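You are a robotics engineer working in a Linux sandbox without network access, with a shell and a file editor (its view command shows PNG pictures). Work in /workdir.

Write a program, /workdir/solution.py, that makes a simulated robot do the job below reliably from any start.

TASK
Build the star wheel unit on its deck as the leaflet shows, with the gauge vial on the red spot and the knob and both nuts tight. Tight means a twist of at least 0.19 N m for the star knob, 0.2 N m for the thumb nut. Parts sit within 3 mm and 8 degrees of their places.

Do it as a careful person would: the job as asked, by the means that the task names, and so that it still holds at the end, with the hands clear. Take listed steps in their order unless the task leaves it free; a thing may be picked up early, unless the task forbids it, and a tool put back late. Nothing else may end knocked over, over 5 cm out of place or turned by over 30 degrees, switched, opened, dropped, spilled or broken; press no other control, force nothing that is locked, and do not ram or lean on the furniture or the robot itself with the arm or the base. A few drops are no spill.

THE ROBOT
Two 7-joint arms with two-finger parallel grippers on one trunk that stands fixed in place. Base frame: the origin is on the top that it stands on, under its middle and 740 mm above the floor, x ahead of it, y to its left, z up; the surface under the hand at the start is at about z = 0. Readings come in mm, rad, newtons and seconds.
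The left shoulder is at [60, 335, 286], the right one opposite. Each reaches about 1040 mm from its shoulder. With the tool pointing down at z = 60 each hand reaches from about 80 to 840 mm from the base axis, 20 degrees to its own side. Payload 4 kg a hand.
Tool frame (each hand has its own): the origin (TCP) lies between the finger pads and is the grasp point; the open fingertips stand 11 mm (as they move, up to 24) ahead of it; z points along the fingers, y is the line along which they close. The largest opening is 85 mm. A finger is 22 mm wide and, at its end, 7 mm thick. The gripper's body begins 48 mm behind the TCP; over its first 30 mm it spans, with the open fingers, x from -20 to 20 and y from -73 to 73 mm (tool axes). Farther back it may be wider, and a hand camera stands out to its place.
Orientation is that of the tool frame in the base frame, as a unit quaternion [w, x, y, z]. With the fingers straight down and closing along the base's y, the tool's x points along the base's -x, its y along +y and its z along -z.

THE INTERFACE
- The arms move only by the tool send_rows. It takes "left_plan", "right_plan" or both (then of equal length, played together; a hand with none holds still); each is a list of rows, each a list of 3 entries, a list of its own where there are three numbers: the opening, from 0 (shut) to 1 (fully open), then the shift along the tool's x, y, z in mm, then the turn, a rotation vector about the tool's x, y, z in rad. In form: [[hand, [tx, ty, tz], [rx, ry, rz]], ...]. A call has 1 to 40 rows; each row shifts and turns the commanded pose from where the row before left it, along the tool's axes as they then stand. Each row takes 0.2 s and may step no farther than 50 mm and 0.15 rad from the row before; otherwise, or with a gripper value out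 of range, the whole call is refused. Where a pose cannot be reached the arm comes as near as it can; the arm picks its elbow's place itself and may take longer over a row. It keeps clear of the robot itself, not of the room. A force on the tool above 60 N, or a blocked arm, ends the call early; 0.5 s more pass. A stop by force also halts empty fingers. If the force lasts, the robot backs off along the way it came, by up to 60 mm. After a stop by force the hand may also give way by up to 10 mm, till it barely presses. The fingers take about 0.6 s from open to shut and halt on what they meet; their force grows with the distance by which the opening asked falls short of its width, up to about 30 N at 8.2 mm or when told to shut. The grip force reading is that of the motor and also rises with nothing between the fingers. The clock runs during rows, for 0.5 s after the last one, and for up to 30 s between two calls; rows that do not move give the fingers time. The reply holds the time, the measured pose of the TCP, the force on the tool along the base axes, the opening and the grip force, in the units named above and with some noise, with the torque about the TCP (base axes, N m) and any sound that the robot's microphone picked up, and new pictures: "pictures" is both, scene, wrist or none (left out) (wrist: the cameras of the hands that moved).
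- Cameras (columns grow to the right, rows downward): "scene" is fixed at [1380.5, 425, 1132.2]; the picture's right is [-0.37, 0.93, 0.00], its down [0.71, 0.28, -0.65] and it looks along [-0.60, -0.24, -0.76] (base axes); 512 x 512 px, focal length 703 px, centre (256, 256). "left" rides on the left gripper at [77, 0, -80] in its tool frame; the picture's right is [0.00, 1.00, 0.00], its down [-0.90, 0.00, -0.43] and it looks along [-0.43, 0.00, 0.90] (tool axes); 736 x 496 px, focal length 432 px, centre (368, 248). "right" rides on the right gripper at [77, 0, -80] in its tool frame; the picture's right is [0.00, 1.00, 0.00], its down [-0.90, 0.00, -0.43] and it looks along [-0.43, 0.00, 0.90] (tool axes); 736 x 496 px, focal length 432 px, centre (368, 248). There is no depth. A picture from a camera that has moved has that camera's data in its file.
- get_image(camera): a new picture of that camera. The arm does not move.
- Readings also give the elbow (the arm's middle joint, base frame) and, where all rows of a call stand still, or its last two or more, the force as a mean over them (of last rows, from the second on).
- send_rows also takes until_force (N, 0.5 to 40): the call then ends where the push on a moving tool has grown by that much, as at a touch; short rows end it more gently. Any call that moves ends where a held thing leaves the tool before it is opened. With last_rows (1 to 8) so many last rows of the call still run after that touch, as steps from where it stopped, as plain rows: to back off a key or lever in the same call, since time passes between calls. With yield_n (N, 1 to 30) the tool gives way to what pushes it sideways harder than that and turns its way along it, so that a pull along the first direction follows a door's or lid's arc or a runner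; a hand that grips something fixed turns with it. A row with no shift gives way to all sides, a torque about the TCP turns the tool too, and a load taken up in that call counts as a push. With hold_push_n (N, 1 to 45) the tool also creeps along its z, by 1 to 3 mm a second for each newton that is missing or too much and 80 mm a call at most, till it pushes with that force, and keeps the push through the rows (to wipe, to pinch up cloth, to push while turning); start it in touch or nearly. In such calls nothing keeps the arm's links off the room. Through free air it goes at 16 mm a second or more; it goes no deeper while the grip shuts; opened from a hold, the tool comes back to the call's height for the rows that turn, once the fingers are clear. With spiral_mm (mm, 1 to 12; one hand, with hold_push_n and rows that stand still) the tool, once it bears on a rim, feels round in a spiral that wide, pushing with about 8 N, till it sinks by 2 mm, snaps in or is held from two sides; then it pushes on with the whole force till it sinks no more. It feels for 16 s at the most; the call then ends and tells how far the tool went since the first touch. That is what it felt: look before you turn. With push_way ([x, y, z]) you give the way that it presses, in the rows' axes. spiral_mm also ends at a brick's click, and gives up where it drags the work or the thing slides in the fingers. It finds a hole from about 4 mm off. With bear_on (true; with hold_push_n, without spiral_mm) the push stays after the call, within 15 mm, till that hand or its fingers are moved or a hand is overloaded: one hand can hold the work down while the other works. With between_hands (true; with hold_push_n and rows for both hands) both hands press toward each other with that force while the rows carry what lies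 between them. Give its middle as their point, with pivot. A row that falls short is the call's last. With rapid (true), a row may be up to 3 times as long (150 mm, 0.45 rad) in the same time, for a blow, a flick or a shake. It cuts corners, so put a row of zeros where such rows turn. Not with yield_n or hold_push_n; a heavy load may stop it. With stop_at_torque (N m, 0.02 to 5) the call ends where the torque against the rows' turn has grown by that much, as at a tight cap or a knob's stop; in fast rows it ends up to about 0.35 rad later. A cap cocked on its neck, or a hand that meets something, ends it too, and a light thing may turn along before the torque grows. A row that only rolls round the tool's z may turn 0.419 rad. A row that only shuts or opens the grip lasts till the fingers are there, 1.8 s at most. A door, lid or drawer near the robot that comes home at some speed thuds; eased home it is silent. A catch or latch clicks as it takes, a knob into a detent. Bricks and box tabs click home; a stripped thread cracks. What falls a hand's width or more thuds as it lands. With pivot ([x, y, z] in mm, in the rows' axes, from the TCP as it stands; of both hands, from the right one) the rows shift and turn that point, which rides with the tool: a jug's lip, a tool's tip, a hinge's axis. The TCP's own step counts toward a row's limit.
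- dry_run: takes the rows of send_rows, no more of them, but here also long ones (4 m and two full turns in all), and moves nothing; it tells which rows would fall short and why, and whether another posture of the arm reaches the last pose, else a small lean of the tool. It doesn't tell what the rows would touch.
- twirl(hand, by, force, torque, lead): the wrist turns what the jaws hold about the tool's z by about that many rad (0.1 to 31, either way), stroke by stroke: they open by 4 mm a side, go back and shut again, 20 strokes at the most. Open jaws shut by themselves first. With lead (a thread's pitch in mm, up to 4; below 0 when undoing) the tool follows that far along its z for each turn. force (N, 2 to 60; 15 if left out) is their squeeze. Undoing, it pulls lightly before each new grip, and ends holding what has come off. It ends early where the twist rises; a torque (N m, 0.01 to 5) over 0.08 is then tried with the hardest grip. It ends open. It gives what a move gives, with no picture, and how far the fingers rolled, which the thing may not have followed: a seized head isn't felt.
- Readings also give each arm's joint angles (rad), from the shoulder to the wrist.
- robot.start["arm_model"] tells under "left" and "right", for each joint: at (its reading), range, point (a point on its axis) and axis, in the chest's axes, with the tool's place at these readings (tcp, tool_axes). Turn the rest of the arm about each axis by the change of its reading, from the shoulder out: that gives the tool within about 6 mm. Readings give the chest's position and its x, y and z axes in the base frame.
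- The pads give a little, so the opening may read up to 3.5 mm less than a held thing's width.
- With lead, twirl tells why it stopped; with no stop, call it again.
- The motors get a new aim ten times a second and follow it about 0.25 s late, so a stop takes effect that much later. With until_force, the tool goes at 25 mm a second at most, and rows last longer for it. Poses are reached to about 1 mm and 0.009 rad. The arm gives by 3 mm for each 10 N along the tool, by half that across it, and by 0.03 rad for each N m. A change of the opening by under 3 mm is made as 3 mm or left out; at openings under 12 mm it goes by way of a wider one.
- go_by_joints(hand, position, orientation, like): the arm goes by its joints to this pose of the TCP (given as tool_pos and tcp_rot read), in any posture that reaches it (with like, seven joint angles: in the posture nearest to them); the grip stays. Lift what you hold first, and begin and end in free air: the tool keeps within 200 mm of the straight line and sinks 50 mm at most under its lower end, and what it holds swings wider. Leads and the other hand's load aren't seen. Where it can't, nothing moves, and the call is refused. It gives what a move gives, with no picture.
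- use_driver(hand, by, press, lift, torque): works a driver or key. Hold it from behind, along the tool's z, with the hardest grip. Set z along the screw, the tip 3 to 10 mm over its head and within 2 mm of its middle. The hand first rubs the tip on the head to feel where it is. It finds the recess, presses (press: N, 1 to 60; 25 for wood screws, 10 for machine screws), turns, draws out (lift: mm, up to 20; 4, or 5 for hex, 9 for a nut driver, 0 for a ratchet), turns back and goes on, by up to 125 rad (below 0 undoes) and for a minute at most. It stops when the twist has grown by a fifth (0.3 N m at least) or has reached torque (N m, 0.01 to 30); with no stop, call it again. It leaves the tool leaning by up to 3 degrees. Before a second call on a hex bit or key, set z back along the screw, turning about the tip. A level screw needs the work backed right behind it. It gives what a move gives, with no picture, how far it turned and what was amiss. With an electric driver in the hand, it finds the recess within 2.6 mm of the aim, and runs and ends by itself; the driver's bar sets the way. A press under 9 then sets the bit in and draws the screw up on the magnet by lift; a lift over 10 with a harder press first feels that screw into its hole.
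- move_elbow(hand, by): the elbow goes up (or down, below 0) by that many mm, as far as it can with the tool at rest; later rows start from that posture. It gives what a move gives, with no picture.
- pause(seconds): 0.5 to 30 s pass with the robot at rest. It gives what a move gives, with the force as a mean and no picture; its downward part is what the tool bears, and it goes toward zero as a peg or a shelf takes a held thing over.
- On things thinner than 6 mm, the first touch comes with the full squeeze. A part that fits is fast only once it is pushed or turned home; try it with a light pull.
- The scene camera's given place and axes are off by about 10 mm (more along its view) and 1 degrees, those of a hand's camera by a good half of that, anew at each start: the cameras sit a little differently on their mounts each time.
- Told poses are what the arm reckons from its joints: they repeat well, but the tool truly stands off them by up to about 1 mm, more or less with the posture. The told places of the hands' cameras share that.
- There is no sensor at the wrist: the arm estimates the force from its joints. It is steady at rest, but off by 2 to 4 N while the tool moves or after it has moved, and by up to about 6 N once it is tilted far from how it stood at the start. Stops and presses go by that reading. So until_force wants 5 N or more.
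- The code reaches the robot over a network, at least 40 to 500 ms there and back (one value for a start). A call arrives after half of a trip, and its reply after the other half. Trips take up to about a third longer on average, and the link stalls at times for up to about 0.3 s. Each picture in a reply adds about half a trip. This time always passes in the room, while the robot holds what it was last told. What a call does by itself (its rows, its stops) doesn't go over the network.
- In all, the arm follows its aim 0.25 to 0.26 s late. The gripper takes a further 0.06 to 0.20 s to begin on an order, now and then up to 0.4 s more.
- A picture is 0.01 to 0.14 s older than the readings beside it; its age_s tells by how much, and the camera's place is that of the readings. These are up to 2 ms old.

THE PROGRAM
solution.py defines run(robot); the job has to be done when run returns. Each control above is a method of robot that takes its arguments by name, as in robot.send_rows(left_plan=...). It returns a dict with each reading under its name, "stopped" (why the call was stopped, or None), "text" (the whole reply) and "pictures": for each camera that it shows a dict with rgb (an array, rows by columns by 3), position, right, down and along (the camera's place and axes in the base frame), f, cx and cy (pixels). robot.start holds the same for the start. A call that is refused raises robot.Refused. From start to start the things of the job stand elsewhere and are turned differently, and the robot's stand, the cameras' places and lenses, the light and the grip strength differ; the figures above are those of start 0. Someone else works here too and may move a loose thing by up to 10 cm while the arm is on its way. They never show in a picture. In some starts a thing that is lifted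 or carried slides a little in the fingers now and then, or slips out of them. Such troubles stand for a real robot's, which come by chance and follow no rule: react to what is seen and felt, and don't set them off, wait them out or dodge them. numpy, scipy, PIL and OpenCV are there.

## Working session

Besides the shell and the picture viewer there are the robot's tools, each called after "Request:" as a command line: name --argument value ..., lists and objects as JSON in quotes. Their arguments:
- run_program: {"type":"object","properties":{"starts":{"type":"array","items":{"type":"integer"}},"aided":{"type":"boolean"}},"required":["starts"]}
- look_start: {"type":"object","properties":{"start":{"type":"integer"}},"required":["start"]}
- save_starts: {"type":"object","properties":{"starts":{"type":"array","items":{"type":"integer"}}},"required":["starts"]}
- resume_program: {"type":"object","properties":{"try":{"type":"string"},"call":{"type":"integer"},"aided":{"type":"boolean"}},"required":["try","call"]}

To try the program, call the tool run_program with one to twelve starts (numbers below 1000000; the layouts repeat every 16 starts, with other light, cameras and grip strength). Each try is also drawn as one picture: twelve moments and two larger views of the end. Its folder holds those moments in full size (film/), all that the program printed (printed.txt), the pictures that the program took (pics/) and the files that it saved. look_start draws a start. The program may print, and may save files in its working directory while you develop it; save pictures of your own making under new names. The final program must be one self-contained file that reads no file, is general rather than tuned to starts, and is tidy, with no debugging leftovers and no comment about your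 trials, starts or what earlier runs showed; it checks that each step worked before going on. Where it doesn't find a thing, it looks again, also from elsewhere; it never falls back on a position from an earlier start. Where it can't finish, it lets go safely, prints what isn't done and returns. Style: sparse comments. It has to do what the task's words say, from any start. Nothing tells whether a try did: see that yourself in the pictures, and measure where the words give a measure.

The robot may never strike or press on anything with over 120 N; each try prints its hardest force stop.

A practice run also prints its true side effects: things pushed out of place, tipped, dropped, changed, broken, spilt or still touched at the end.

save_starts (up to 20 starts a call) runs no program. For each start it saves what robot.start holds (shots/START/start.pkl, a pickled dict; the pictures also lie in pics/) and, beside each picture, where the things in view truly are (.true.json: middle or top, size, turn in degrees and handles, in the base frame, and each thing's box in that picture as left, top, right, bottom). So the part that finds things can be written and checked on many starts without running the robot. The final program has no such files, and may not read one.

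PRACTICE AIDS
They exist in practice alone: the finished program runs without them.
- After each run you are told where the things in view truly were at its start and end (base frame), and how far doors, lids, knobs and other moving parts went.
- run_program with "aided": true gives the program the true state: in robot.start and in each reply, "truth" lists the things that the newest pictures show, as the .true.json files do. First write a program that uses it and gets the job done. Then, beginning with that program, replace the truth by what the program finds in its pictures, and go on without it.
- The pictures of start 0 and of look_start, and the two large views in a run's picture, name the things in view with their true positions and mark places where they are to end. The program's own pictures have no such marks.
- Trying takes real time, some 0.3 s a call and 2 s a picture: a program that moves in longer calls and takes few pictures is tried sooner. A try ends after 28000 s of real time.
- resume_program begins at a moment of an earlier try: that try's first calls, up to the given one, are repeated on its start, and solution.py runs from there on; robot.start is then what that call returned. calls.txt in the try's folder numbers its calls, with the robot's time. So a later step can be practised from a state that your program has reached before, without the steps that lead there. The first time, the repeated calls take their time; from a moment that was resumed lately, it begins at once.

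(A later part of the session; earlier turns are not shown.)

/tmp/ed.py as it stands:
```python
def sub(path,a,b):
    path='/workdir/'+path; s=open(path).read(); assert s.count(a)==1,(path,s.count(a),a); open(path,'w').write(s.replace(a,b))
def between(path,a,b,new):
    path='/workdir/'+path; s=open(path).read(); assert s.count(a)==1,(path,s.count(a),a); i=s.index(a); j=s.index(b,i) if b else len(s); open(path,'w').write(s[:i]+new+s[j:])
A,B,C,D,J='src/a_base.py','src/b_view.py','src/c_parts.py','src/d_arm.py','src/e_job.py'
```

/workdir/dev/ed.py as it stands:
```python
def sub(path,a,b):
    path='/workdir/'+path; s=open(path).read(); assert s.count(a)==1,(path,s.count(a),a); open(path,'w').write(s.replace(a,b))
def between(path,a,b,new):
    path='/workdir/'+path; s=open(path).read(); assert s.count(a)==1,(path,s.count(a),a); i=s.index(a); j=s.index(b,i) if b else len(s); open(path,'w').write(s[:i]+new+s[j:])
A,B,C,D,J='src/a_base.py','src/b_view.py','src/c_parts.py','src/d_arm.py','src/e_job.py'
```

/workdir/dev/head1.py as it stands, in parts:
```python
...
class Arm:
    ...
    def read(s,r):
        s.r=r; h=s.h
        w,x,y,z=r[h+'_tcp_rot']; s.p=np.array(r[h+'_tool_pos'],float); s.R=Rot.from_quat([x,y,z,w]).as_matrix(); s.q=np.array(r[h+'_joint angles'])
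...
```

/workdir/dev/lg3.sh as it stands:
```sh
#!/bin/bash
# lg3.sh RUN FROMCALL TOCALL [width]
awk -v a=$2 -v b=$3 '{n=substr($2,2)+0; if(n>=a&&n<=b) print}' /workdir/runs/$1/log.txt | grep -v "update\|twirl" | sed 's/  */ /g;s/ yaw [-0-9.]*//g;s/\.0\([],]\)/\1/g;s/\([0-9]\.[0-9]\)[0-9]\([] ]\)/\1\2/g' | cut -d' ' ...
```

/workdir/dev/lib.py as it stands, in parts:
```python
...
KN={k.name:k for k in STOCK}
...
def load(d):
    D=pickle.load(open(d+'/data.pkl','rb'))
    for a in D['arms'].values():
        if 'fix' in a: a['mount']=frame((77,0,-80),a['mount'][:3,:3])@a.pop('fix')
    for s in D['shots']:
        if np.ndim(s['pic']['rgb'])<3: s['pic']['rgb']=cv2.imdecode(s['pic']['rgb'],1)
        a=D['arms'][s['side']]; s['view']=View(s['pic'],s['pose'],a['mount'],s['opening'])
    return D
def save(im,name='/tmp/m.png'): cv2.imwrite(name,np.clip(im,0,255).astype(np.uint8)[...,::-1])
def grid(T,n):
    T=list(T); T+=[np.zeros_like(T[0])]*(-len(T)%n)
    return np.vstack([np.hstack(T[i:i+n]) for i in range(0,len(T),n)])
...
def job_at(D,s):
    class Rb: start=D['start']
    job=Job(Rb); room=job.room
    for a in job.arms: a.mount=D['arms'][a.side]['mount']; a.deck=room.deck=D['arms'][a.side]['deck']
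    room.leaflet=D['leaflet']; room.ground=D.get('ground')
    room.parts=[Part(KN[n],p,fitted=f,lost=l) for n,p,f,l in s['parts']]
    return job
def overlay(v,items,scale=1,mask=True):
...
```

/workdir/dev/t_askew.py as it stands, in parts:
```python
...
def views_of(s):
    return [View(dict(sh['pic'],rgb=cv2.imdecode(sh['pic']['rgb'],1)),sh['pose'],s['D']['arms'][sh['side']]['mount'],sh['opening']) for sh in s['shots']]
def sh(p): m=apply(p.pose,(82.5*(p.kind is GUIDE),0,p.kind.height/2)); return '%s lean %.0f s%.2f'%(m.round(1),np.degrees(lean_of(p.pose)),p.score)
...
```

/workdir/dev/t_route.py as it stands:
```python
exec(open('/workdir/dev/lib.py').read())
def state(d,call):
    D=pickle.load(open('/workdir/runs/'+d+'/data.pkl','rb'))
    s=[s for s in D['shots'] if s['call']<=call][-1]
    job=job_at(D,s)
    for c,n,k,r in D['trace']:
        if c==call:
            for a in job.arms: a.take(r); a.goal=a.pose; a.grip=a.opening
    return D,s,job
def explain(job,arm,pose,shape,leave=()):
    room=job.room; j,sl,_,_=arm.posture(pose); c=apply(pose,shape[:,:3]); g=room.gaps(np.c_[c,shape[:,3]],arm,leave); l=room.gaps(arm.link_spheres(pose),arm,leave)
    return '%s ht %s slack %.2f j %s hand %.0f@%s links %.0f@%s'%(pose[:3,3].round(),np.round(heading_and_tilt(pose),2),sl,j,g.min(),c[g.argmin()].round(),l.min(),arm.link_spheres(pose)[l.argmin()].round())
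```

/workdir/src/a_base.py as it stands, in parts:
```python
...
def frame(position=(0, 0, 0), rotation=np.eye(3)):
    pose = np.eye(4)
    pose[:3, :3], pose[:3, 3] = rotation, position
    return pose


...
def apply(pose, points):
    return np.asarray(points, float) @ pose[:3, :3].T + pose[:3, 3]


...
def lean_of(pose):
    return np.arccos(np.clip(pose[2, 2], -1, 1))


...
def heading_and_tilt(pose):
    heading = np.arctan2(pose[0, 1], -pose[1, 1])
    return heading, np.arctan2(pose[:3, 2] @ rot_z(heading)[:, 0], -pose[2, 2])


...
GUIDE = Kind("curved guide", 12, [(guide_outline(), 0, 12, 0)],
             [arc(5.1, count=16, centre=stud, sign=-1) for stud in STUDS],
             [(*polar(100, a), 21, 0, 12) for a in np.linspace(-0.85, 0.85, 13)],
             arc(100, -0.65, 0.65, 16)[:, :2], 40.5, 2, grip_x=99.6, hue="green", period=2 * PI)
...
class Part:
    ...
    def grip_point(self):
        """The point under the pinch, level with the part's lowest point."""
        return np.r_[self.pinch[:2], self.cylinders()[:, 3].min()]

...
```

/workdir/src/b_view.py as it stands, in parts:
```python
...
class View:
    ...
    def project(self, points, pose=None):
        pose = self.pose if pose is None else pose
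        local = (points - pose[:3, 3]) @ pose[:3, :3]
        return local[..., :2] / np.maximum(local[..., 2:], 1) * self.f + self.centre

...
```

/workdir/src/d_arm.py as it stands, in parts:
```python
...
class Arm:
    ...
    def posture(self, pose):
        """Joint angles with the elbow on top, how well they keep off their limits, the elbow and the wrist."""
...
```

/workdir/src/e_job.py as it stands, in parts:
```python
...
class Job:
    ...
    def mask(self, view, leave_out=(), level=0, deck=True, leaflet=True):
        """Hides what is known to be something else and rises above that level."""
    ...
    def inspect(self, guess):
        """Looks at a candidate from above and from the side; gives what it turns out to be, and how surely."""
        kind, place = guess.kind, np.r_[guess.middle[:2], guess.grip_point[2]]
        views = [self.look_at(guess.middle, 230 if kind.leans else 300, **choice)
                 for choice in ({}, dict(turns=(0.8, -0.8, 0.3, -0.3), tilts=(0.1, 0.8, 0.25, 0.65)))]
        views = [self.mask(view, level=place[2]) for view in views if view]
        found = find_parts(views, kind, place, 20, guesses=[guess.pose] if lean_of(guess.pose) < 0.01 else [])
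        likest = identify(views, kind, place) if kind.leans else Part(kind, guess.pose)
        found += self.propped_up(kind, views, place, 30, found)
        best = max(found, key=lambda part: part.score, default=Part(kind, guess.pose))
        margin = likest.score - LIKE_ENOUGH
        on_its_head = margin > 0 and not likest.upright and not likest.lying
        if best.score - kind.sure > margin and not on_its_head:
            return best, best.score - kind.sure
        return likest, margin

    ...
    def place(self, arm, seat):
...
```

```bash
cd /workdir; cat > /tmp/t1.py <<'E'
exec(open('/workdir/dev/t_route.py').read())
D,s,job=state('033_start108',617)
for c,n,k,r in D['trace']:
    if 562<=c<=590:
        rows=k.get('left_plan')
        w,x,y,z=r['left_tcp_rot']; p=frame(r['left_tool_pos'],Rotation.from_quat([x,y,z,w]).as_matrix())
        print(c,n,len(rows) if rows else '',p[:3,3].round(),np.round(heading_and_tilt(p),2),np.round(r['left_joint angles'],2),r['stopped'], np.round(job.arms[0].posture(p)[0],2), np.round(r['left_elbow']), job.arms[0].posture(p)[2].round())
E
python3 /tmp/t1.py; dev/lg3.sh 033_start108 545 617 200
```

```text
562 send_rows 10 [684. -49. 147.] [-0.54  0.45] [ 0.49  0.85 -0.12  1.19  0.14  0.65 -0.09] None [ 0.55  0.84  0.    1.2  -0.    0.65 -0.  ] [341. 187. 565.] [328. 167. 566.]
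563 send_rows 1 [684. -49. 148.] [-0.54  0.46] [ 0.49  0.85 -0.12  1.19  0.14  0.65 -0.09] None [ 0.55  0.84  0.    1.2   0.    0.65 -0.  ] [340. 187. 565.] [328. 167. 567.]
564 send_rows 9 [643. -82. 129.] [0.25 0.8 ] [ 1.27  1.05  0.78  1.28  0.12  0.62 -1.28] None [ 0.9   0.95  0.    1.26  1.03  0.87 -1.83] [175. -19. 490.] [271.  62. 531.]
565 send_rows 1 [643. -82. 129.] [0.25 0.8 ] [ 1.27  1.05  0.78  1.28  0.12  0.62 -1.28] None [ 0.9   0.95  0.    1.26  1.03  0.87 -1.83] [175. -19. 491.] [271.  62. 532.]
566 move_elbow  [643. -83. 129.] [0.25 0.8 ] [ 1.04  0.96  0.27  1.26  0.78  0.75 -1.7 ] None [ 0.9   0.95  0.    1.25  1.03  0.87 -1.83] [240.  36. 528.] [271.  61. 531.]
567 move_elbow  [642. -83. 129.] [0.25 0.8 ] [ 1.04  0.96  0.27  1.26  0.78  0.75 -1.7 ] None [ 0.9   0.95  0.    1.26  1.03  0.87 -1.83] [240.  36. 528.] [271.  62. 532.]
568 move_elbow  [642. -83. 129.] [0.25 0.8 ] [ 1.04  0.96  0.27  1.26  0.78  0.75 -1.7 ] None [ 0.9   0.95  0.    1.26  1.03  0.87 -1.83] [240.  36. 528.] [271.  62. 531.]
569 send_rows 28 [586. 115. 212.] [-1.54  0.8 ] [-0.63  1.24 -1.52  1.49  0.64  0.97  0.89] None [-0.01  0.68  0.    1.52 -0.91  1.14  2.05] [372. 574. 428.] [325. 334. 613.]
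570 move_elbow  [585. 115. 213.] [-1.54  0.8 ] [-0.45  0.83 -0.78  1.5  -0.32  0.88  1.62] None [-0.01  0.68  0.    1.52 -0.91  1.14  2.04] [334. 470. 573.] [325. 333. 613.]
571 move_elbow  [585. 115. 212.] [-1.54  0.8 ] [-0.14  0.7  -0.2   1.52 -0.79  1.06  1.97] None [-0.01  0.68  0.    1.52 -0.91  1.14  2.04] [325. 372. 610.] [325. 333. 613.]
572 move_elbow  [585. 115. 212.] [-1.54  0.8 ] [-0.14  0.7  -0.2   1.52 -0.79  1.06  1.97] None [-0.01  0.68  0.    1.52 -0.91  1.14  2.04] [325. 372. 610.] [325. 333. 613.]
573 send_rows 2 [585. 115. 190.] [-1.54  0.8 ] [-0.14  0.73 -0.21  1.54 -0.8   1.02  2.01] None [-0.01  0.71  0.    1.54 -0.93  1.11  2.1 ] [336. 375. 601.] [336. 334. 604.]
574 send_rows 1 [585. 115. 190.] [-1.54  0.8 ] [-0.14  0.73 -0.21  1.54 -0.8   1.02  2.01] None [-0.01  0.71  0.    1.54 -0.93  1.11  2.09] [335. 375. 601.] [335. 333. 604.]
575 send_rows 11 [623.  39. 166.] [-0.48  0.45] [ 0.86  0.68  0.64  1.59 -0.73  0.62  0.58] None [0.48 0.62 0.   1.58 0.   0.5  0.  ] [238. 131. 611.] [277. 218. 628.]
576 send_rows 1 [623.  40. 166.] [-0.48  0.45] [ 0.86  0.68  0.64  1.59 -0.74  0.62  0.58] None [0.48 0.62 0.   1.58 0.   0.5  0.  ] [239. 132. 611.] [277. 218. 628.]
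577 send_rows 8 [664.  30. 168.] [0.32 0.1 ] [ 0.77  1.04  0.88  0.81 -0.68  1.44 -0.5 ] None [ 0.5   0.95  0.    0.78  0.08  1.33 -0.83] [327.  80. 495.] [362. 166. 529.]
578 send_rows 1 [664.  30. 169.] [0.32 0.1 ] [ 0.78  1.04  0.88  0.81 -0.68  1.44 -0.5 ] None [ 0.5   0.95  0.    0.79  0.08  1.33 -0.83] [326.  80. 495.] [362. 167. 529.]
579 send_rows 21 [252. 106. 343.] [0.83 0.45] [ 2.4   0.64  1.9   1.78 -0.17  1.46 -1.3 ] None [ 1.27  0.08  0.    1.75  0.39  1.54 -2.16] [-120.  148.  620.] [ 70. 297. 705.]
580 send_rows 1 [252. 106. 343.] [0.83 0.45] [ 2.4   0.64  1.9   1.78 -0.17  1.46 -1.3 ] None [ 1.27  0.08  0.    1.75  0.38  1.54 -2.15] [-119.  148.  620.] [ 71. 296. 705.]
581 move_elbow  [252. 106. 343.] [0.83 0.45] [ 2.46  0.21  1.44  1.78  0.23  1.46 -1.88] None [ 1.27  0.08  0.    1.75  0.38  1.54 -2.15] [ -4. 263. 696.] [ 71. 296. 705.]
582 move_elbow  [252. 106. 344.] [0.83 0.45] [ 2.3   0.13  1.17  1.78  0.3   1.49 -2.  ] None [ 1.27  0.08  0.    1.75  0.38  1.54 -2.15] [ 28. 280. 703.] [ 71. 296. 705.]
583 move_elbow  [252. 106. 343.] [0.83 0.45] [ 2.3   0.13  1.17  1.78  0.3   1.49 -2.  ] None [ 1.27  0.08  0.    1.75  0.38  1.54 -2.15] [ 28. 280. 703.] [ 71. 296. 705.]
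584 send_rows 22 [532. 331. 449.] [-0.01  0.3 ] [ 2.15 -0.45  1.58  1.3   0.59  1.53 -0.44] None [-0.01  0.16  0.    1.27 -0.01  1.41  0.01] [168. 472. 667.] [128. 331. 701.]
585 move_elbow  [532. 331. 450.] [-0.   0.3] [ 2.68 -0.17  2.65  1.28  0.08  1.41 -0.01] None [-0.01  0.16  0.    1.26 -0.01  1.41  0.01] [128. 344. 701.] [129. 330. 701.]
586 send_rows  [532. 331. 450.] [-0.   0.3] [ 2.68 -0.17  2.65  1.28  0.08  1.41 -0.01] None [-0.01  0.16  0.    1.26 -0.01  1.41  0.01] [129. 344. 701.] [129. 330. 701.]
587 send_rows  [532. 331. 450.] [-0.   0.3] [ 2.68 -0.17  2.65  1.28  0.08  1.41 -0.01] None [-0.01  0.16  0.    1.26 -0.01  1.41  0.01] [128. 344. 701.] [129. 330. 701.]
588 send_rows  [532. 331. 450.] [-0.   0.3] [ 2.68 -0.17  2.65  1.28  0.08  1.41 -0.01] None [-0.01  0.16  0.    1.26 -0.01  1.41  0.01] [128. 344. 701.] [129. 330. 701.]
589 send_rows  [532. 331. 450.] [-0.   0.3] [ 2.68 -0.17  2.65  1.28  0.08  1.41 -0.01] None [-0.01  0.16  0.    1.26 -0.01  1.41  0.01] [128. 344. 701.] [129. 330. 701.]
590 send_rows  [532. 331. 450.] [-0.   0.3] [ 2.68 -0.17  2.65  1.28  0.08  1.41 -0.01] None [-0.01  0.16  0.    1.26 -0.01  1.41  0.01] [128. 344. 701.] [129. 330. 701.]
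#547 fetch left steel sleeve head -0.9 tilt 0.0 spare 16 cost 0.0 -> open 19.5 grip 36 f [-1.3 2.1 2.3] change [0. 0. 0.] [0. 0. 0.] at [377.0 -65.4 51.8] TRUE [377, -65, 52] tilt 180
#548 === DROPPED steel sleeve row 24 of 40
#549 travel !! the steel sleeve slipped out of the fingers
#549 place !! the steel sleeve slipped out of the fingers
#549 seek: steel sleeve [590.4 13.1 11. ] 0 TRUE [528, 75, 23] tilt 0
#555 inspect steel sleeve [550.3 -71.0 22.5 ] 180 s0.5 LEAN90 TRUE [528, 75, 23] tilt 0 -> steel sleeve [556.4 -75.2 22.5 ] -170 s0.4 LEAN90 TRUE [528, 75, 23] tilt 0 
#559 inspect steel sleeve [522.3 -72.0 22.5 ] 170 s0.4 LEAN90 TRUE [528, 75, 23] tilt 0 -> steel sleeve [521.3 -75.7 22.5 ] 180 s0.4 LEAN90 TRUE [528, 75, 23] tilt 0 
#565 inspect steel sleeve [710.7 -62.6 23.5 ] 0 s0.4 TRUE [528, 75, 23] tilt 0 -> steel sleeve [708.4 -73.5 23.5 ] 0 s0.3 TRUE [528, 75, 23] tilt 0 
#578 inspect steel sleeve [650.4 27.7 42.0] -60 s0.4 LEAN90 TRUE [528, 75, 23] tilt 0 -> steel sleeve [650.4 27.7 43.0] 0 s0.0 TRUE [528, 75, 23] tilt 0 
#617 inspect steel sleeve [375.9 6.8 10.5 ] 0 s0.7 LEAN90 TRUE [377, 8, 10] tilt 90 -> steel sleeve [375.8 5.0 10.5 ] 0 s0.7 LEAN90 TRUE [377, 8, 10] tilt 90 
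#617 seek steel sleeve [375.8 5.0 10.5 ] 0 LEAN90 TRUE [377, 8, 10] tilt 90 -> 
#617 choose -> left steel sleeve head 0.0 tilt -0.5 spare 16 cost 4.7 RELAY 
```

```bash
cd /workdir; cat dev/t_askew.py; grep -h "inspect" runs/033_start*/log.txt | sed 's/  */ /g;s/ yaw [-0-9.]*//g;s/\.0\([],]\)/\1/g;s/\([0-9]\.[0-9]\)[0-9]\([] ]\)/\1\2/g' | wc -l; ls -la runs/033_start*/data.pkl dev/samples.pkl
```

```text
exec(open('/workdir/dev/lib.py').read())
S=pickle.load(open('/workdir/dev/samples.pkl','rb')); T=[]
def views_of(s):
    return [View(dict(sh['pic'],rgb=cv2.imdecode(sh['pic']['rgb'],1)),sh['pose'],s['D']['arms'][sh['side']]['mount'],sh['opening']) for sh in s['shots']]
def sh(p): m=apply(p.pose,(82.5*(p.kind is GUIDE),0,p.kind.height/2)); return '%s lean %.0f s%.2f'%(m.round(1),np.degrees(lean_of(p.pose)),p.score)
if __name__=='__main__':
  for i in map(int,sys.argv[1:]):
    s=S[i]; kind=KN[s['name']]; V=views_of(s); job=job_at(s['D'],s['shots'][0]); stray=[p for p in job.room.parts if p.lost][0]; near=stray.grip_point
    print(i,s['name'],s['true'])
    for v in V: job.mask(v,deck=False)
    for v in V[:3]:
        t=time.time(); p=find_askew([v],kind,near,130); print('   one',sh(p),'%.1fs'%(time.time()-t))
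    t=time.time(); p=find_askew(V[3:],kind,np.array(s['true'][0])+(5,5,0),30); print('   two',sh(p),'%.1fs'%(time.time()-t))
    u=V[4].project(p.middle); T.append(cv2.getRectSubPix(overlay(V[4],[(kind,p.pose,(255,0,255))]),(360,360),tuple(map(float,u))))
  save(grid(T,4))
98
-rw-r--r-- 1 agent agent 54298061 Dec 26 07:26 dev/samples.pkl
-rw-r--r-- 1 agent agent 81200884 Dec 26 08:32 runs/033_start104/data.pkl
-rw-r--r-- 1 agent agent 65196619 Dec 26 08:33 runs/033_start105/data.pkl
-rw-r--r-- 1 agent agent 93229648 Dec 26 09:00 runs/033_start106/data.pkl
-rw-r--r-- 1 agent agent 45582027 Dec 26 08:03 runs/033_start107/data.pkl
-rw-r--r-- 1 agent agent 59537550 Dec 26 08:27 runs/033_start108/data.pkl
-rw-r--r-- 1 agent agent 63216301 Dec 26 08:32 runs/033_start111/data.pkl
```

```bash
cd /workdir; cat > dev/mk_insp.py <<'E'
exec(open('/workdir/dev/lib.py').read())
import gc
OUT=[]
for f in sorted(glob.glob('/workdir/runs/03[23]_start*/data.pkl')+glob.glob('/workdir/runs/030_start*/data.pkl')):
    D=pickle.load(open(f,'rb')); S=D['shots']; small={k:D[k] for k in('arms','leaflet','ground','start')}
    small['start']={k:(v if k!='pictures' else {c:{q:w for q,w in p.items() if q!='rgb'} for c,p in v.items()}) for k,v in D['start'].items()}
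    i=0;n=0
    while i<len(S)-1:
        a,b=S[i],S[i+1]
        if a['tag'].endswith('inspect') and b['tag'].endswith('inspect'):
            la=[p for p in a['parts'] if p[3]]; lb=[p for p in b['parts'] if p[3]]
            if la and lb and np.allclose(la[0][1],lb[0][1]):
                g=Part(KN[la[0][0]],la[0][1]); mid=apply(g.pose,(82.5*(g.kind is GUIDE),0,g.kind.height/2))
                T=[t for s in (a,b) for t in s['truth'] or [] if t['name']==g.kind.name]
                t=min(T,key=lambda t:np.linalg.norm(np.array(t['centre'])-mid),default=None)
                OUT.append(dict(run=f.split('/')[-2],call=b['call'],shots=[a,b],D=small,name=g.kind.name,guess=g.pose,true=t and (t['centre'],t['tilt'],t['yaw']),dist=np.linalg.norm(np.array(t['centre'])-mid) if t else 999))
                i+=1;n+=1
        i+=1
    print(f,n); del D,S; gc.collect()
pickle.dump(OUT,open('/workdir/dev/insp.pkl','wb')); print(len(OUT),sum(o['dist']<25 for o in OUT))
E
python3 dev/mk_insp.py; ls -la dev/insp.pkl
```

```text
/workdir/runs/030_start66/data.pkl 7
/workdir/runs/030_start68/data.pkl 7
/workdir/runs/030_start72/data.pkl 3
/workdir/runs/030_start77/data.pkl 5
/workdir/runs/032_start100/data.pkl 0
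/workdir/runs/032_start101/data.pkl 0
/workdir/runs/032_start102/data.pkl 2
/workdir/runs/032_start119/data.pkl 0
/workdir/runs/033_start104/data.pkl 7
/workdir/runs/033_start105/data.pkl 10
/workdir/runs/033_start106/data.pkl 36
/workdir/runs/033_start107/data.pkl 15
/workdir/runs/033_start108/data.pkl 19
/workdir/runs/033_start111/data.pkl 7
118 74
-rw-r--r-- 1 agent agent 104672346 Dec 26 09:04 dev/insp.pkl
```

```bash
cd /workdir; cat > dev/t_insp.py <<'E'
exec(open('/workdir/dev/t_askew.py').read().split('S=pickle')[0]); exec('def views_of'+open('/workdir/dev/t_askew.py').read().split('def views_of')[1].split('if __name__')[0])
I=pickle.load(open('/workdir/dev/insp.pkl','rb'))
def setup(s):
    V=views_of(s); job=job_at(s['D'],s['shots'][0]); stray=[p for p in job.room.parts if p.lost][0]
    it=iter(V); job.look_at=lambda *a,**k: next(it); return V,job,stray
def cen(p): return apply(p.pose,(82.5*(p.kind is GUIDE),0,p.kind.height/2))
if __name__=='__main__':
    a,b=map(int,sys.argv[1:3]); exec(sys.argv[3] if len(sys.argv)>3 else '')
    for i,s in list(enumerate(I))[a::b]:
        if s['run']=='033_start107' and s['call']>130: continue
        V,job,stray=setup(s); t=time.time()
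        p,m=job.inspect(Part(stray.kind,s['guess'])); pos=s['dist']<25
        err=np.linalg.norm(cen(p)-s['true'][0]) if pos else 0
        print(i,s['run'][4:],s['call'],s['name'].split()[-1],'POS' if pos else 'neg',s['true'][:2] if pos else '','=>',sh(p),'m %.2f'%m,('BAD' if pos and (err>4 or m<0) or not pos and m>-0.05 else ''),'%.0fs'%(time.time()-t),flush=True)
E
(OMP_NUM_THREADS=1 python3 dev/t_insp.py 0 2 > /tmp/i0a.txt & OMP_NUM_THREADS=1 python3 dev/t_insp.py 1 2 > /tmp/i0b.txt; wait); sort -n /tmp/i0a.txt /tmp/i0b.txt > /tmp/i0.txt; cat /tmp/i0.txt | sed 's/  */ /g'
```

```text
0 start66 108 knob POS ([935.0, 52.0, 14.0], 180) => [936.2 51.9 14.7] lean 180 s0.65 m 0.07 1s
1 start66 142 knob POS ([401.0, 184.0, 23.0], 90) => [403.1 184.1 23.7] lean 90 s0.75 m 0.17 1s
2 start66 187 knob POS ([561.0, 221.0, 14.0], 0) => [561.4 221.9 14.7] lean 0 s0.84 m 0.20 1s
3 start66 215 nut POS ([758.0, 30.0, 13.0], 180) => [758.9 30.3 13.7] lean 180 s0.91 m 0.33 1s
4 start66 251 nut POS ([409.0, 177.0, 12.0], 90) => [410.9 176.6 13. ] lean 90 s0.79 m 0.21 1s
5 start66 284 nut POS ([801.0, 21.0, 13.0], 0) => [802.6 21.2 13.7] lean 0 s0.85 m 0.27 1s
6 start66 372 sleeve POS ([763.0, -111.0, 11.0], 0) => [ 763.9 -110.5 11.7] lean 0 s0.88 m 0.30 0s
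7 start68 155 knob POS ([703.0, -42.0, 14.0], 180) => [703.8 -42.7 14.6] lean 180 s0.71 m 0.13 1s
8 start68 193 knob POS ([351.0, 60.0, 23.0], 90) => [351.9 58.3 23.6] lean 90 s0.68 m 0.10 1s
9 start68 235 knob POS ([302.0, -77.0, 23.0], 90) => [301. -77.7 23.6] lean 90 s0.68 m 0.10 1s
10 start68 277 knob POS ([351.0, 19.0, 14.0], 0) => [351.3 19.3 14.6] lean 0 s0.78 m 0.14 1s
11 start68 364 vial POS ([320.0, -124.0, 15.0], 90) => [ 320.8 -123.6 15.6] lean 90 s0.91 m 0.33 0s
12 start68 402 vial POS ([590.0, 183.0, 15.0], 90) => [590.9 183.1 15.6] lean 90 s0.79 m 0.21 0s
13 start68 444 vial POS ([310.0, -98.0, 39.0], 0) => [308.9 -98.2 39. ] lean 0 s0.95 m 0.37 1s
14 start72 114 nut POS ([515.0, -224.0, 13.0], 90) => [ 516.5 -223.3 12.6] lean 90 s0.77 m 0.19 1s
15 start72 151 nut POS ([368.0, -191.0, 13.0], 0) => [ 368.1 -191.6 13.3] lean 0 s0.83 m 0.25 1s
16 start72 283 sleeve POS ([488.0, -287.0, 11.0], 0) => [ 488.2 -286.6 11.3] lean 0 s0.88 m 0.30 0s
17 start77 99 spacer POS ([825.0, -95.0, 7.0], 0) => [825.4 -96.4 7.4] lean 0 s0.82 m 0.24 1s
18 start77 126 sleeve POS ([778.0, -54.0, 11.0], 0) => [778.5 -54. 11.4] lean 0 s0.87 m 0.29 0s
19 start77 152 vial POS ([632.0, 214.0, 15.0], 90) => [631.4 214.3 15.4] lean 90 s0.82 m 0.24 0s
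20 start77 185 vial POS ([523.0, -126.0, 15.0], 90) => [ 525.6 -127.3 15.4] lean 90 s0.79 m 0.21 0s
21 start77 214 vial POS ([601.0, 220.0, 39.0], 0) => [602. 220.2 38.9] lean 0 s0.90 m 0.32 0s
22 start102 307 guide POS ([203.0, -107.0, 6.0], 0) => [ 203.9 -106.8 5.7] lean 0 s0.94 m 0.24 1s
23 start102 342 guide POS ([204.0, -107.0, 6.0], 0) => [ 204.5 -106.4 5.8] lean 0 s0.96 m 0.26 1s
24 start104 101 collar POS ([352.0, 49.0, 75.0], 24) => [352.6 48.7 75.1] lean 23 s0.76 m 0.06 1s
25 start104 240 sleeve POS ([215.0, -178.0, 23.0], 0) => [ 215.8 -177.6 23.3] lean 0 s0.83 m 0.25 0s
26 start104 544 vial POS ([132.0, 330.0, 15.0], 90) => [134.5 329.8 15.3] lean 90 s0.81 m 0.23 1s
27 start104 577 vial POS ([160.0, 373.0, 15.0], 90) => [162.9 373.6 15.3] lean 90 s0.81 m 0.23 0s
28 start104 610 vial POS ([391.0, 213.0, 18.0], 84) => [392.5 212.9 15.3] lean 90 s0.80 m 0.22 0s
29 start104 646 vial POS ([313.0, 290.0, 15.0], 90) => [313.2 289.7 15.3] lean 90 s0.91 m 0.33 1s
30 start104 679 vial POS ([311.0, 271.0, 39.0], 0) => [311.3 271.4 38.8] lean 0 s0.93 m 0.35 0s
31 start105 100 collar POS ([450.0, 31.0, 5.0], 0) => [450.2 30. 5. ] lean 0 s0.87 m 0.29 0s
32 start105 150 wheel POS ([627.0, 61.0, 50.0], 25) => [628.1 60.2 51.5] lean 25 s0.77 m 0.07 3s
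33 start105 229 wheel POS ([842.0, -13.0, 11.0], 0) => [842.6 -13.9 11.3] lean 0 s0.93 m 0.23 0s
34 start105 256 wheel POS ([772.0, -14.0, 18.0], 6) => [772.1 -15.7 19.1] lean 6 s0.85 m 0.15 3s
35 start105 566 vial POS ([929.0, -33.0, 15.0], 90) => [928.3 -35.6 15. ] lean 90 s0.90 m 0.32 0s
36 start105 620 vial POS ([920.0, -42.0, 39.0], 0) => [918.9 -41.6 38.5] lean 0 s0.91 m 0.33 0s
37 start105 651 vial POS ([830.0, -29.0, 15.0], 90) => [829.4 -32.3 15. ] lean 90 s0.91 m 0.33 0s
38 start105 682 vial POS ([825.0, 9.0, 15.0], 90) => [828.6 7.1 15. ] lean 90 s0.90 m 0.32 BAD 0s
39 start105 720 vial POS ([640.0, 242.0, 15.0], 90) => [642. 239.5 15. ] lean 90 s0.88 m 0.30 0s
40 start105 750 vial POS ([645.0, 220.0, 39.0], 0) => [645.7 218.1 38.5] lean 0 s0.91 m 0.33 0s
41 start106 287 guide POS ([295.0, -232.0, 6.0], 0) => [ 294.6 -231.8 6.5] lean 0 s0.92 m 0.22 1s
42 start106 333 guide POS ([333.0, -219.0, 6.0], 0) => [ 332.7 -219. 6.4] lean 0 s0.94 m 0.24 1s
43 start106 483 nut POS ([426.0, 65.0, 13.0], 0) => [426. 64.1 13.5] lean 0 s0.83 m 0.25 1s
44 start106 505 nut neg => [644.5 -42.4 80.7] lean 180 s0.47 m -0.11 1s
45 start106 509 nut neg => [522.1 -74.8 23.8] lean 72 s0.41 m -0.17 1s
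46 start106 513 nut neg => [560.8 -74.9 24.8] lean 90 s0.40 m -0.18 1s
47 start106 519 nut neg => [560.9 -40.5 80.7] lean 0 s0.44 m -0.14 1s
48 start106 523 nut neg => [718.3 119.4 23.8] lean 72 s0.44 m -0.14 1s
49 start106 531 nut neg => [641.8 46.5 44.7] lean 0 s0.26 m -0.44 0s
50 start106 536 nut neg => [642.8 146.8 12.8] lean 90 s0.30 m -0.28 1s
51 start106 563 nut neg => [488.1 119.3 23.8] lean 72 s0.38 m -0.20 1s
52 start106 567 nut neg => [603.5 -61.7 80.7] lean 0 s0.36 m -0.22 1s
53 start106 577 nut neg => [713.1 -70.1 23.8] lean 72 s0.37 m -0.21 1s
54 start106 613 nut neg => [488.8 -73.7 23.8] lean 72 s0.39 m -0.19 1s
55 start106 620 nut neg => [604.1 61.1 79. ] lean 72 s0.29 m -0.29 1s
56 start106 650 nut neg => [604.2 61.6 80.7] lean 180 s0.45 m -0.13 1s
57 start106 654 nut neg => [716.7 118.7 23.8] lean 72 s0.43 m -0.15 1s
58 start106 658 nut neg => [706.9 -77.8 23.8] lean 72 s0.37 m -0.21 1s
59 start106 666 nut neg => [658.9 0.2 79. ] lean 72 s0.30 m -0.28 1s
60 start106 670 nut neg => [490.1 -69. 23.8] lean 72 s0.41 m -0.17 1s
61 start106 679 nut neg => [559.9 44.9 80.7] lean 180 s0.49 m -0.09 1s
62 start106 684 nut neg => [522.2 -74.8 23.8] lean 72 s0.41 m -0.17 1s
63 start106 708 nut neg => [556. -72.9 23.8] lean 72 s0.36 m -0.22 1s
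64 start106 723 nut neg => [487.8 120.1 23.8] lean 72 s0.39 m -0.19 1s
65 start106 727 nut neg => [603.3 -62. 80.7] lean 0 s0.35 m -0.23 1s
66 start106 737 nut neg => [560. -42.3 80.7] lean 0 s0.45 m -0.13 1s
67 start106 796 nut neg => [561.8 -74.9 24.8] lean 90 s0.41 m -0.17 1s
68 start106 800 nut neg => [521.1 -74.9 23.8] lean 72 s0.38 m -0.20 1s
69 start106 804 nut neg => [488.1 119.3 23.8] lean 72 s0.39 m -0.19 1s
70 start106 810 nut neg => [560.4 -42.2 80.7] lean 0 s0.42 m -0.16 1s
71 start106 814 nut neg => [561.3 46.9 80.7] lean 180 s0.48 m -0.10 1s
72 start106 818 nut neg => [712.1 -70.2 23.8] lean 72 s0.39 m -0.19 1s
73 start106 853 nut neg => [599.2 -59. 80.7] lean 0 s0.27 m -0.31 1s
74 start106 877 nut neg => [1020.8 -196.2 12.8] lean 90 s0.26 m -0.32 0s
75 start106 908 nut neg => [488.9 -74.6 23.8] lean 72 s0.38 m -0.20 1s
76 start106 932 nut POS ([549.0, 44.0, 25.0], 1) => [549.4 43.6 25.5] lean 0 s0.82 m 0.12 0s
77 start107 108 collar POS ([458.0, -6.0, 11.0], 19) => [455.4 -6.1 5. ] lean 0 s0.80 m 0.22 BAD 1s
78 start107 116 collar POS ([458.0, -6.0, 11.0], 19) => [455.1 -6.6 5. ] lean 0 s0.79 m 0.21 BAD 1s
79 start107 124 collar POS ([458.0, -6.0, 11.0], 19) => [456.1 -6.4 5. ] lean 0 s0.79 m 0.21 BAD 1s
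92 start108 255 sleeve POS ([646.0, -142.0, 10.0], 90) => [ 644.9 -144.9 10.5] lean 90 s0.76 m 0.18 0s
93 start108 283 sleeve POS ([544.0, -115.0, 10.0], 90) => [ 543.9 -114.6 10.5] lean 90 s0.50 m -0.08 BAD 0s
94 start108 300 sleeve neg => [550.7 -75. 22.5] lean 90 s0.49 m -0.09 0s
95 start108 334 sleeve neg => [517.6 -74. 22.5] lean 90 s0.51 m -0.07 0s
96 start108 355 sleeve neg => [490.5 124. 23.5] lean 0 s0.40 m -0.18 0s
97 start108 368 sleeve neg => [708.6 -74.9 23.5] lean 0 s0.37 m -0.21 0s
98 start108 378 sleeve neg => [1009.2 -193.7 10.5] lean 90 s0.46 m -0.12 0s
99 start108 391 sleeve neg => [652.8 29.8 43. ] lean 0 s0.00 m -0.58 0s
100 start108 431 sleeve neg => [557.2 -76. 22.5] lean 90 s0.44 m -0.14 0s
101 start108 435 sleeve POS ([544.0, -115.0, 10.0], 90) => [ 543.4 -114.4 10.5] lean 90 s0.54 m -0.04 BAD 0s
102 start108 444 sleeve neg => [521. -76.1 22.5] lean 90 s0.24 m -0.34 0s
103 start108 470 sleeve POS ([523.0, -109.0, 10.0], 90) => [ 522.2 -110.4 10.5] lean 90 s0.73 m 0.15 0s
104 start108 501 sleeve POS ([380.0, -58.0, 10.0], 90) => [381. -59.6 10.5] lean 90 s0.76 m 0.18 0s
105 start108 528 sleeve POS ([377.0, -65.0, 11.0], 180) => [376.2 -65.1 11.5] lean 0 s0.87 m 0.29 0s
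106 start108 555 sleeve neg => [556.5 -75.2 22.5] lean 90 s0.41 m -0.17 0s
107 start108 559 sleeve neg => [521.4 -75.8 22.5] lean 90 s0.40 m -0.18 0s
108 start108 565 sleeve neg => [708.4 -73.6 23.5] lean 0 s0.35 m -0.23 0s
109 start108 578 sleeve neg => [650.5 27.8 43. ] lean 0 s0.00 m -0.58 0s
110 start108 617 sleeve POS ([377.0, 8.0, 10.0], 90) => [375.9 5. 10.5] lean 90 s0.71 m 0.13 0s
111 start111 306 nut POS ([337.0, -229.0, 13.0], 180) => [ 337. -229.4 12.9] lean 180 s0.89 m 0.31 1s
112 start111 334 nut POS ([346.0, -221.0, 13.0], 90) => [ 346.7 -220. 12.2] lean 90 s0.73 m 0.15 1s
113 start111 361 nut POS ([433.0, -263.0, 13.0], 90) => [ 433.6 -263.7 12.2] lean 90 s0.67 m 0.09 1s
114 start111 396 nut POS ([390.0, -190.0, 13.0], 0) => [ 389.9 -189.9 12.9] lean 0 s0.82 m 0.24 1s
115 start111 485 nut POS ([487.0, -208.0, 13.0], 180) => [ 487.5 -207.1 12.9] lean 180 s0.90 m 0.32 0s
116 start111 517 nut POS ([405.0, -147.0, 13.0], 90) => [ 405.4 -147.3 12.2] lean 90 s0.76 m 0.18 1s
117 start111 559 nut POS ([411.0, -151.0, 13.0], 0) => [ 410.7 -150.7 12.9] lean 0 s0.82 m 0.24 0s
```

```bash
cd /workdir; python3 - <<'E'
exec(open('dev/ed.py').read())
sub(J,"views = [self.mask(view, level=place[2]) for view in views if view]","views = [self.mask(view, level=place[2], deck=False) for view in views if view]")
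E
(OMP_NUM_THREADS=1 python3 dev/t_insp.py 0 2 > /tmp/i0a.txt & OMP_NUM_THREADS=1 python3 dev/t_insp.py 1 2 > /tmp/i0b.txt; wait); sort -n /tmp/i0a.txt /tmp/i0b.txt > /tmp/i1.txt; diff <(sed 's/ [0-9]*s$//;s/  */ /g' /tmp/i0.txt) <(sed 's/ [0-9]*s$//;s/  */ /g' /tmp/i1.txt) | grep '^[<>]' | sort -k2,2n -s
```

```text
< 7 start68 155 knob POS ([703.0, -42.0, 14.0], 180) => [703.8 -42.7 14.6] lean 180 s0.71 m 0.13 
> 7 start68 155 knob POS ([703.0, -42.0, 14.0], 180) => [703.8 -42.7 14.6] lean 180 s0.59 m 0.01 
< 12 start68 402 vial POS ([590.0, 183.0, 15.0], 90) => [590.9 183.1 15.6] lean 90 s0.79 m 0.21 
> 12 start68 402 vial POS ([590.0, 183.0, 15.0], 90) => [590.9 183.1 15.6] lean 90 s0.68 m 0.10 
< 19 start77 152 vial POS ([632.0, 214.0, 15.0], 90) => [631.4 214.3 15.4] lean 90 s0.82 m 0.24 
> 19 start77 152 vial POS ([632.0, 214.0, 15.0], 90) => [632.2 214.8 15.4] lean 90 s0.79 m 0.21 
< 20 start77 185 vial POS ([523.0, -126.0, 15.0], 90) => [ 525.6 -127.3 15.4] lean 90 s0.79 m 0.21 
> 20 start77 185 vial POS ([523.0, -126.0, 15.0], 90) => [ 524.9 -127.3 15.4] lean 90 s0.67 m 0.09 
< 21 start77 214 vial POS ([601.0, 220.0, 39.0], 0) => [602. 220.2 38.9] lean 0 s0.90 m 0.32 
> 21 start77 214 vial POS ([601.0, 220.0, 39.0], 0) => [602. 220.2 38.9] lean 0 s0.86 m 0.28 
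< 28 start104 610 vial POS ([391.0, 213.0, 18.0], 84) => [392.5 212.9 15.3] lean 90 s0.80 m 0.22 
> 28 start104 610 vial POS ([391.0, 213.0, 18.0], 84) => [392.5 212.9 15.3] lean 90 s0.70 m 0.12 
< 30 start104 679 vial POS ([311.0, 271.0, 39.0], 0) => [311.3 271.4 38.8] lean 0 s0.93 m 0.35 
> 30 start104 679 vial POS ([311.0, 271.0, 39.0], 0) => [311.3 271.4 38.8] lean 0 s0.92 m 0.34 
< 31 start105 100 collar POS ([450.0, 31.0, 5.0], 0) => [450.2 30. 5. ] lean 0 s0.87 m 0.29 
> 31 start105 100 collar POS ([450.0, 31.0, 5.0], 0) => [450.1 30.2 5. ] lean 0 s0.91 m 0.21 
< 40 start105 750 vial POS ([645.0, 220.0, 39.0], 0) => [645.7 218.1 38.5] lean 0 s0.91 m 0.33 
> 40 start105 750 vial POS ([645.0, 220.0, 39.0], 0) => [645.7 218.1 38.5] lean 0 s0.87 m 0.29 
< 50 start106 536 nut neg => [642.8 146.8 12.8] lean 90 s0.30 m -0.28 
> 50 start106 536 nut neg => [643.4 143.1 11.8] lean 72 s0.30 m -0.28 
< 77 start107 108 collar POS ([458.0, -6.0, 11.0], 19) => [455.4 -6.1 5. ] lean 0 s0.80 m 0.22 BAD
> 77 start107 108 collar POS ([458.0, -6.0, 11.0], 19) => [456.3 -6.2 5. ] lean 0 s0.78 m 0.20 BAD
< 78 start107 116 collar POS ([458.0, -6.0, 11.0], 19) => [455.1 -6.6 5. ] lean 0 s0.79 m 0.21 BAD
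> 78 start107 116 collar POS ([458.0, -6.0, 11.0], 19) => [456.2 -6.1 5. ] lean 0 s0.77 m 0.19 BAD
< 79 start107 124 collar POS ([458.0, -6.0, 11.0], 19) => [456.1 -6.4 5. ] lean 0 s0.79 m 0.21 BAD
> 79 start107 124 collar POS ([458.0, -6.0, 11.0], 19) => [456.1 -6.4 5. ] lean 0 s0.77 m 0.19 BAD
```

```bash
cd /workdir; python3 - <<'E'
exec(open('dev/ed.py').read())
sub(J,"views = [self.mask(view, level=place[2], deck=False) for view in views if view]","views = [self.mask(view, level=place[2]) for view in views if view]")
E
cat > /tmp/t3.py <<'E'
exec(open('/workdir/dev/t_insp.py').read().split("if __name__=='__main__':\n    a,b")[0])
T=[]
for i in (77,93,101,103):
    s=I[i]; V,job,stray=setup(s); g=Part(stray.kind,s['guess']); print(i,g.grip_point,lean_of(g.pose))
    p,m=job.inspect(g)
    for v in V:
        job.mask(v,level=g.grip_point[2])
        u=v.project(np.array(s['true'][0])); im=overlay(v,[],1)
        T.append(cv2.resize(cv2.getRectSubPix(im,(160,160),tuple(map(float,u))),None,fx=2,fy=2))
save(grid(T,4))
E
python3 /tmp/t3.py
```

```text
77 [455.91  -5.95  -0.05] 0.0
93 [ 545.64 -116.09    0.5 ] 1.5707963267948966
101 [ 546.49 -116.36    0.5 ] 1.5707963267948966
103 [ 525.62 -112.1     0.5 ] 1.5707963267948966
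```

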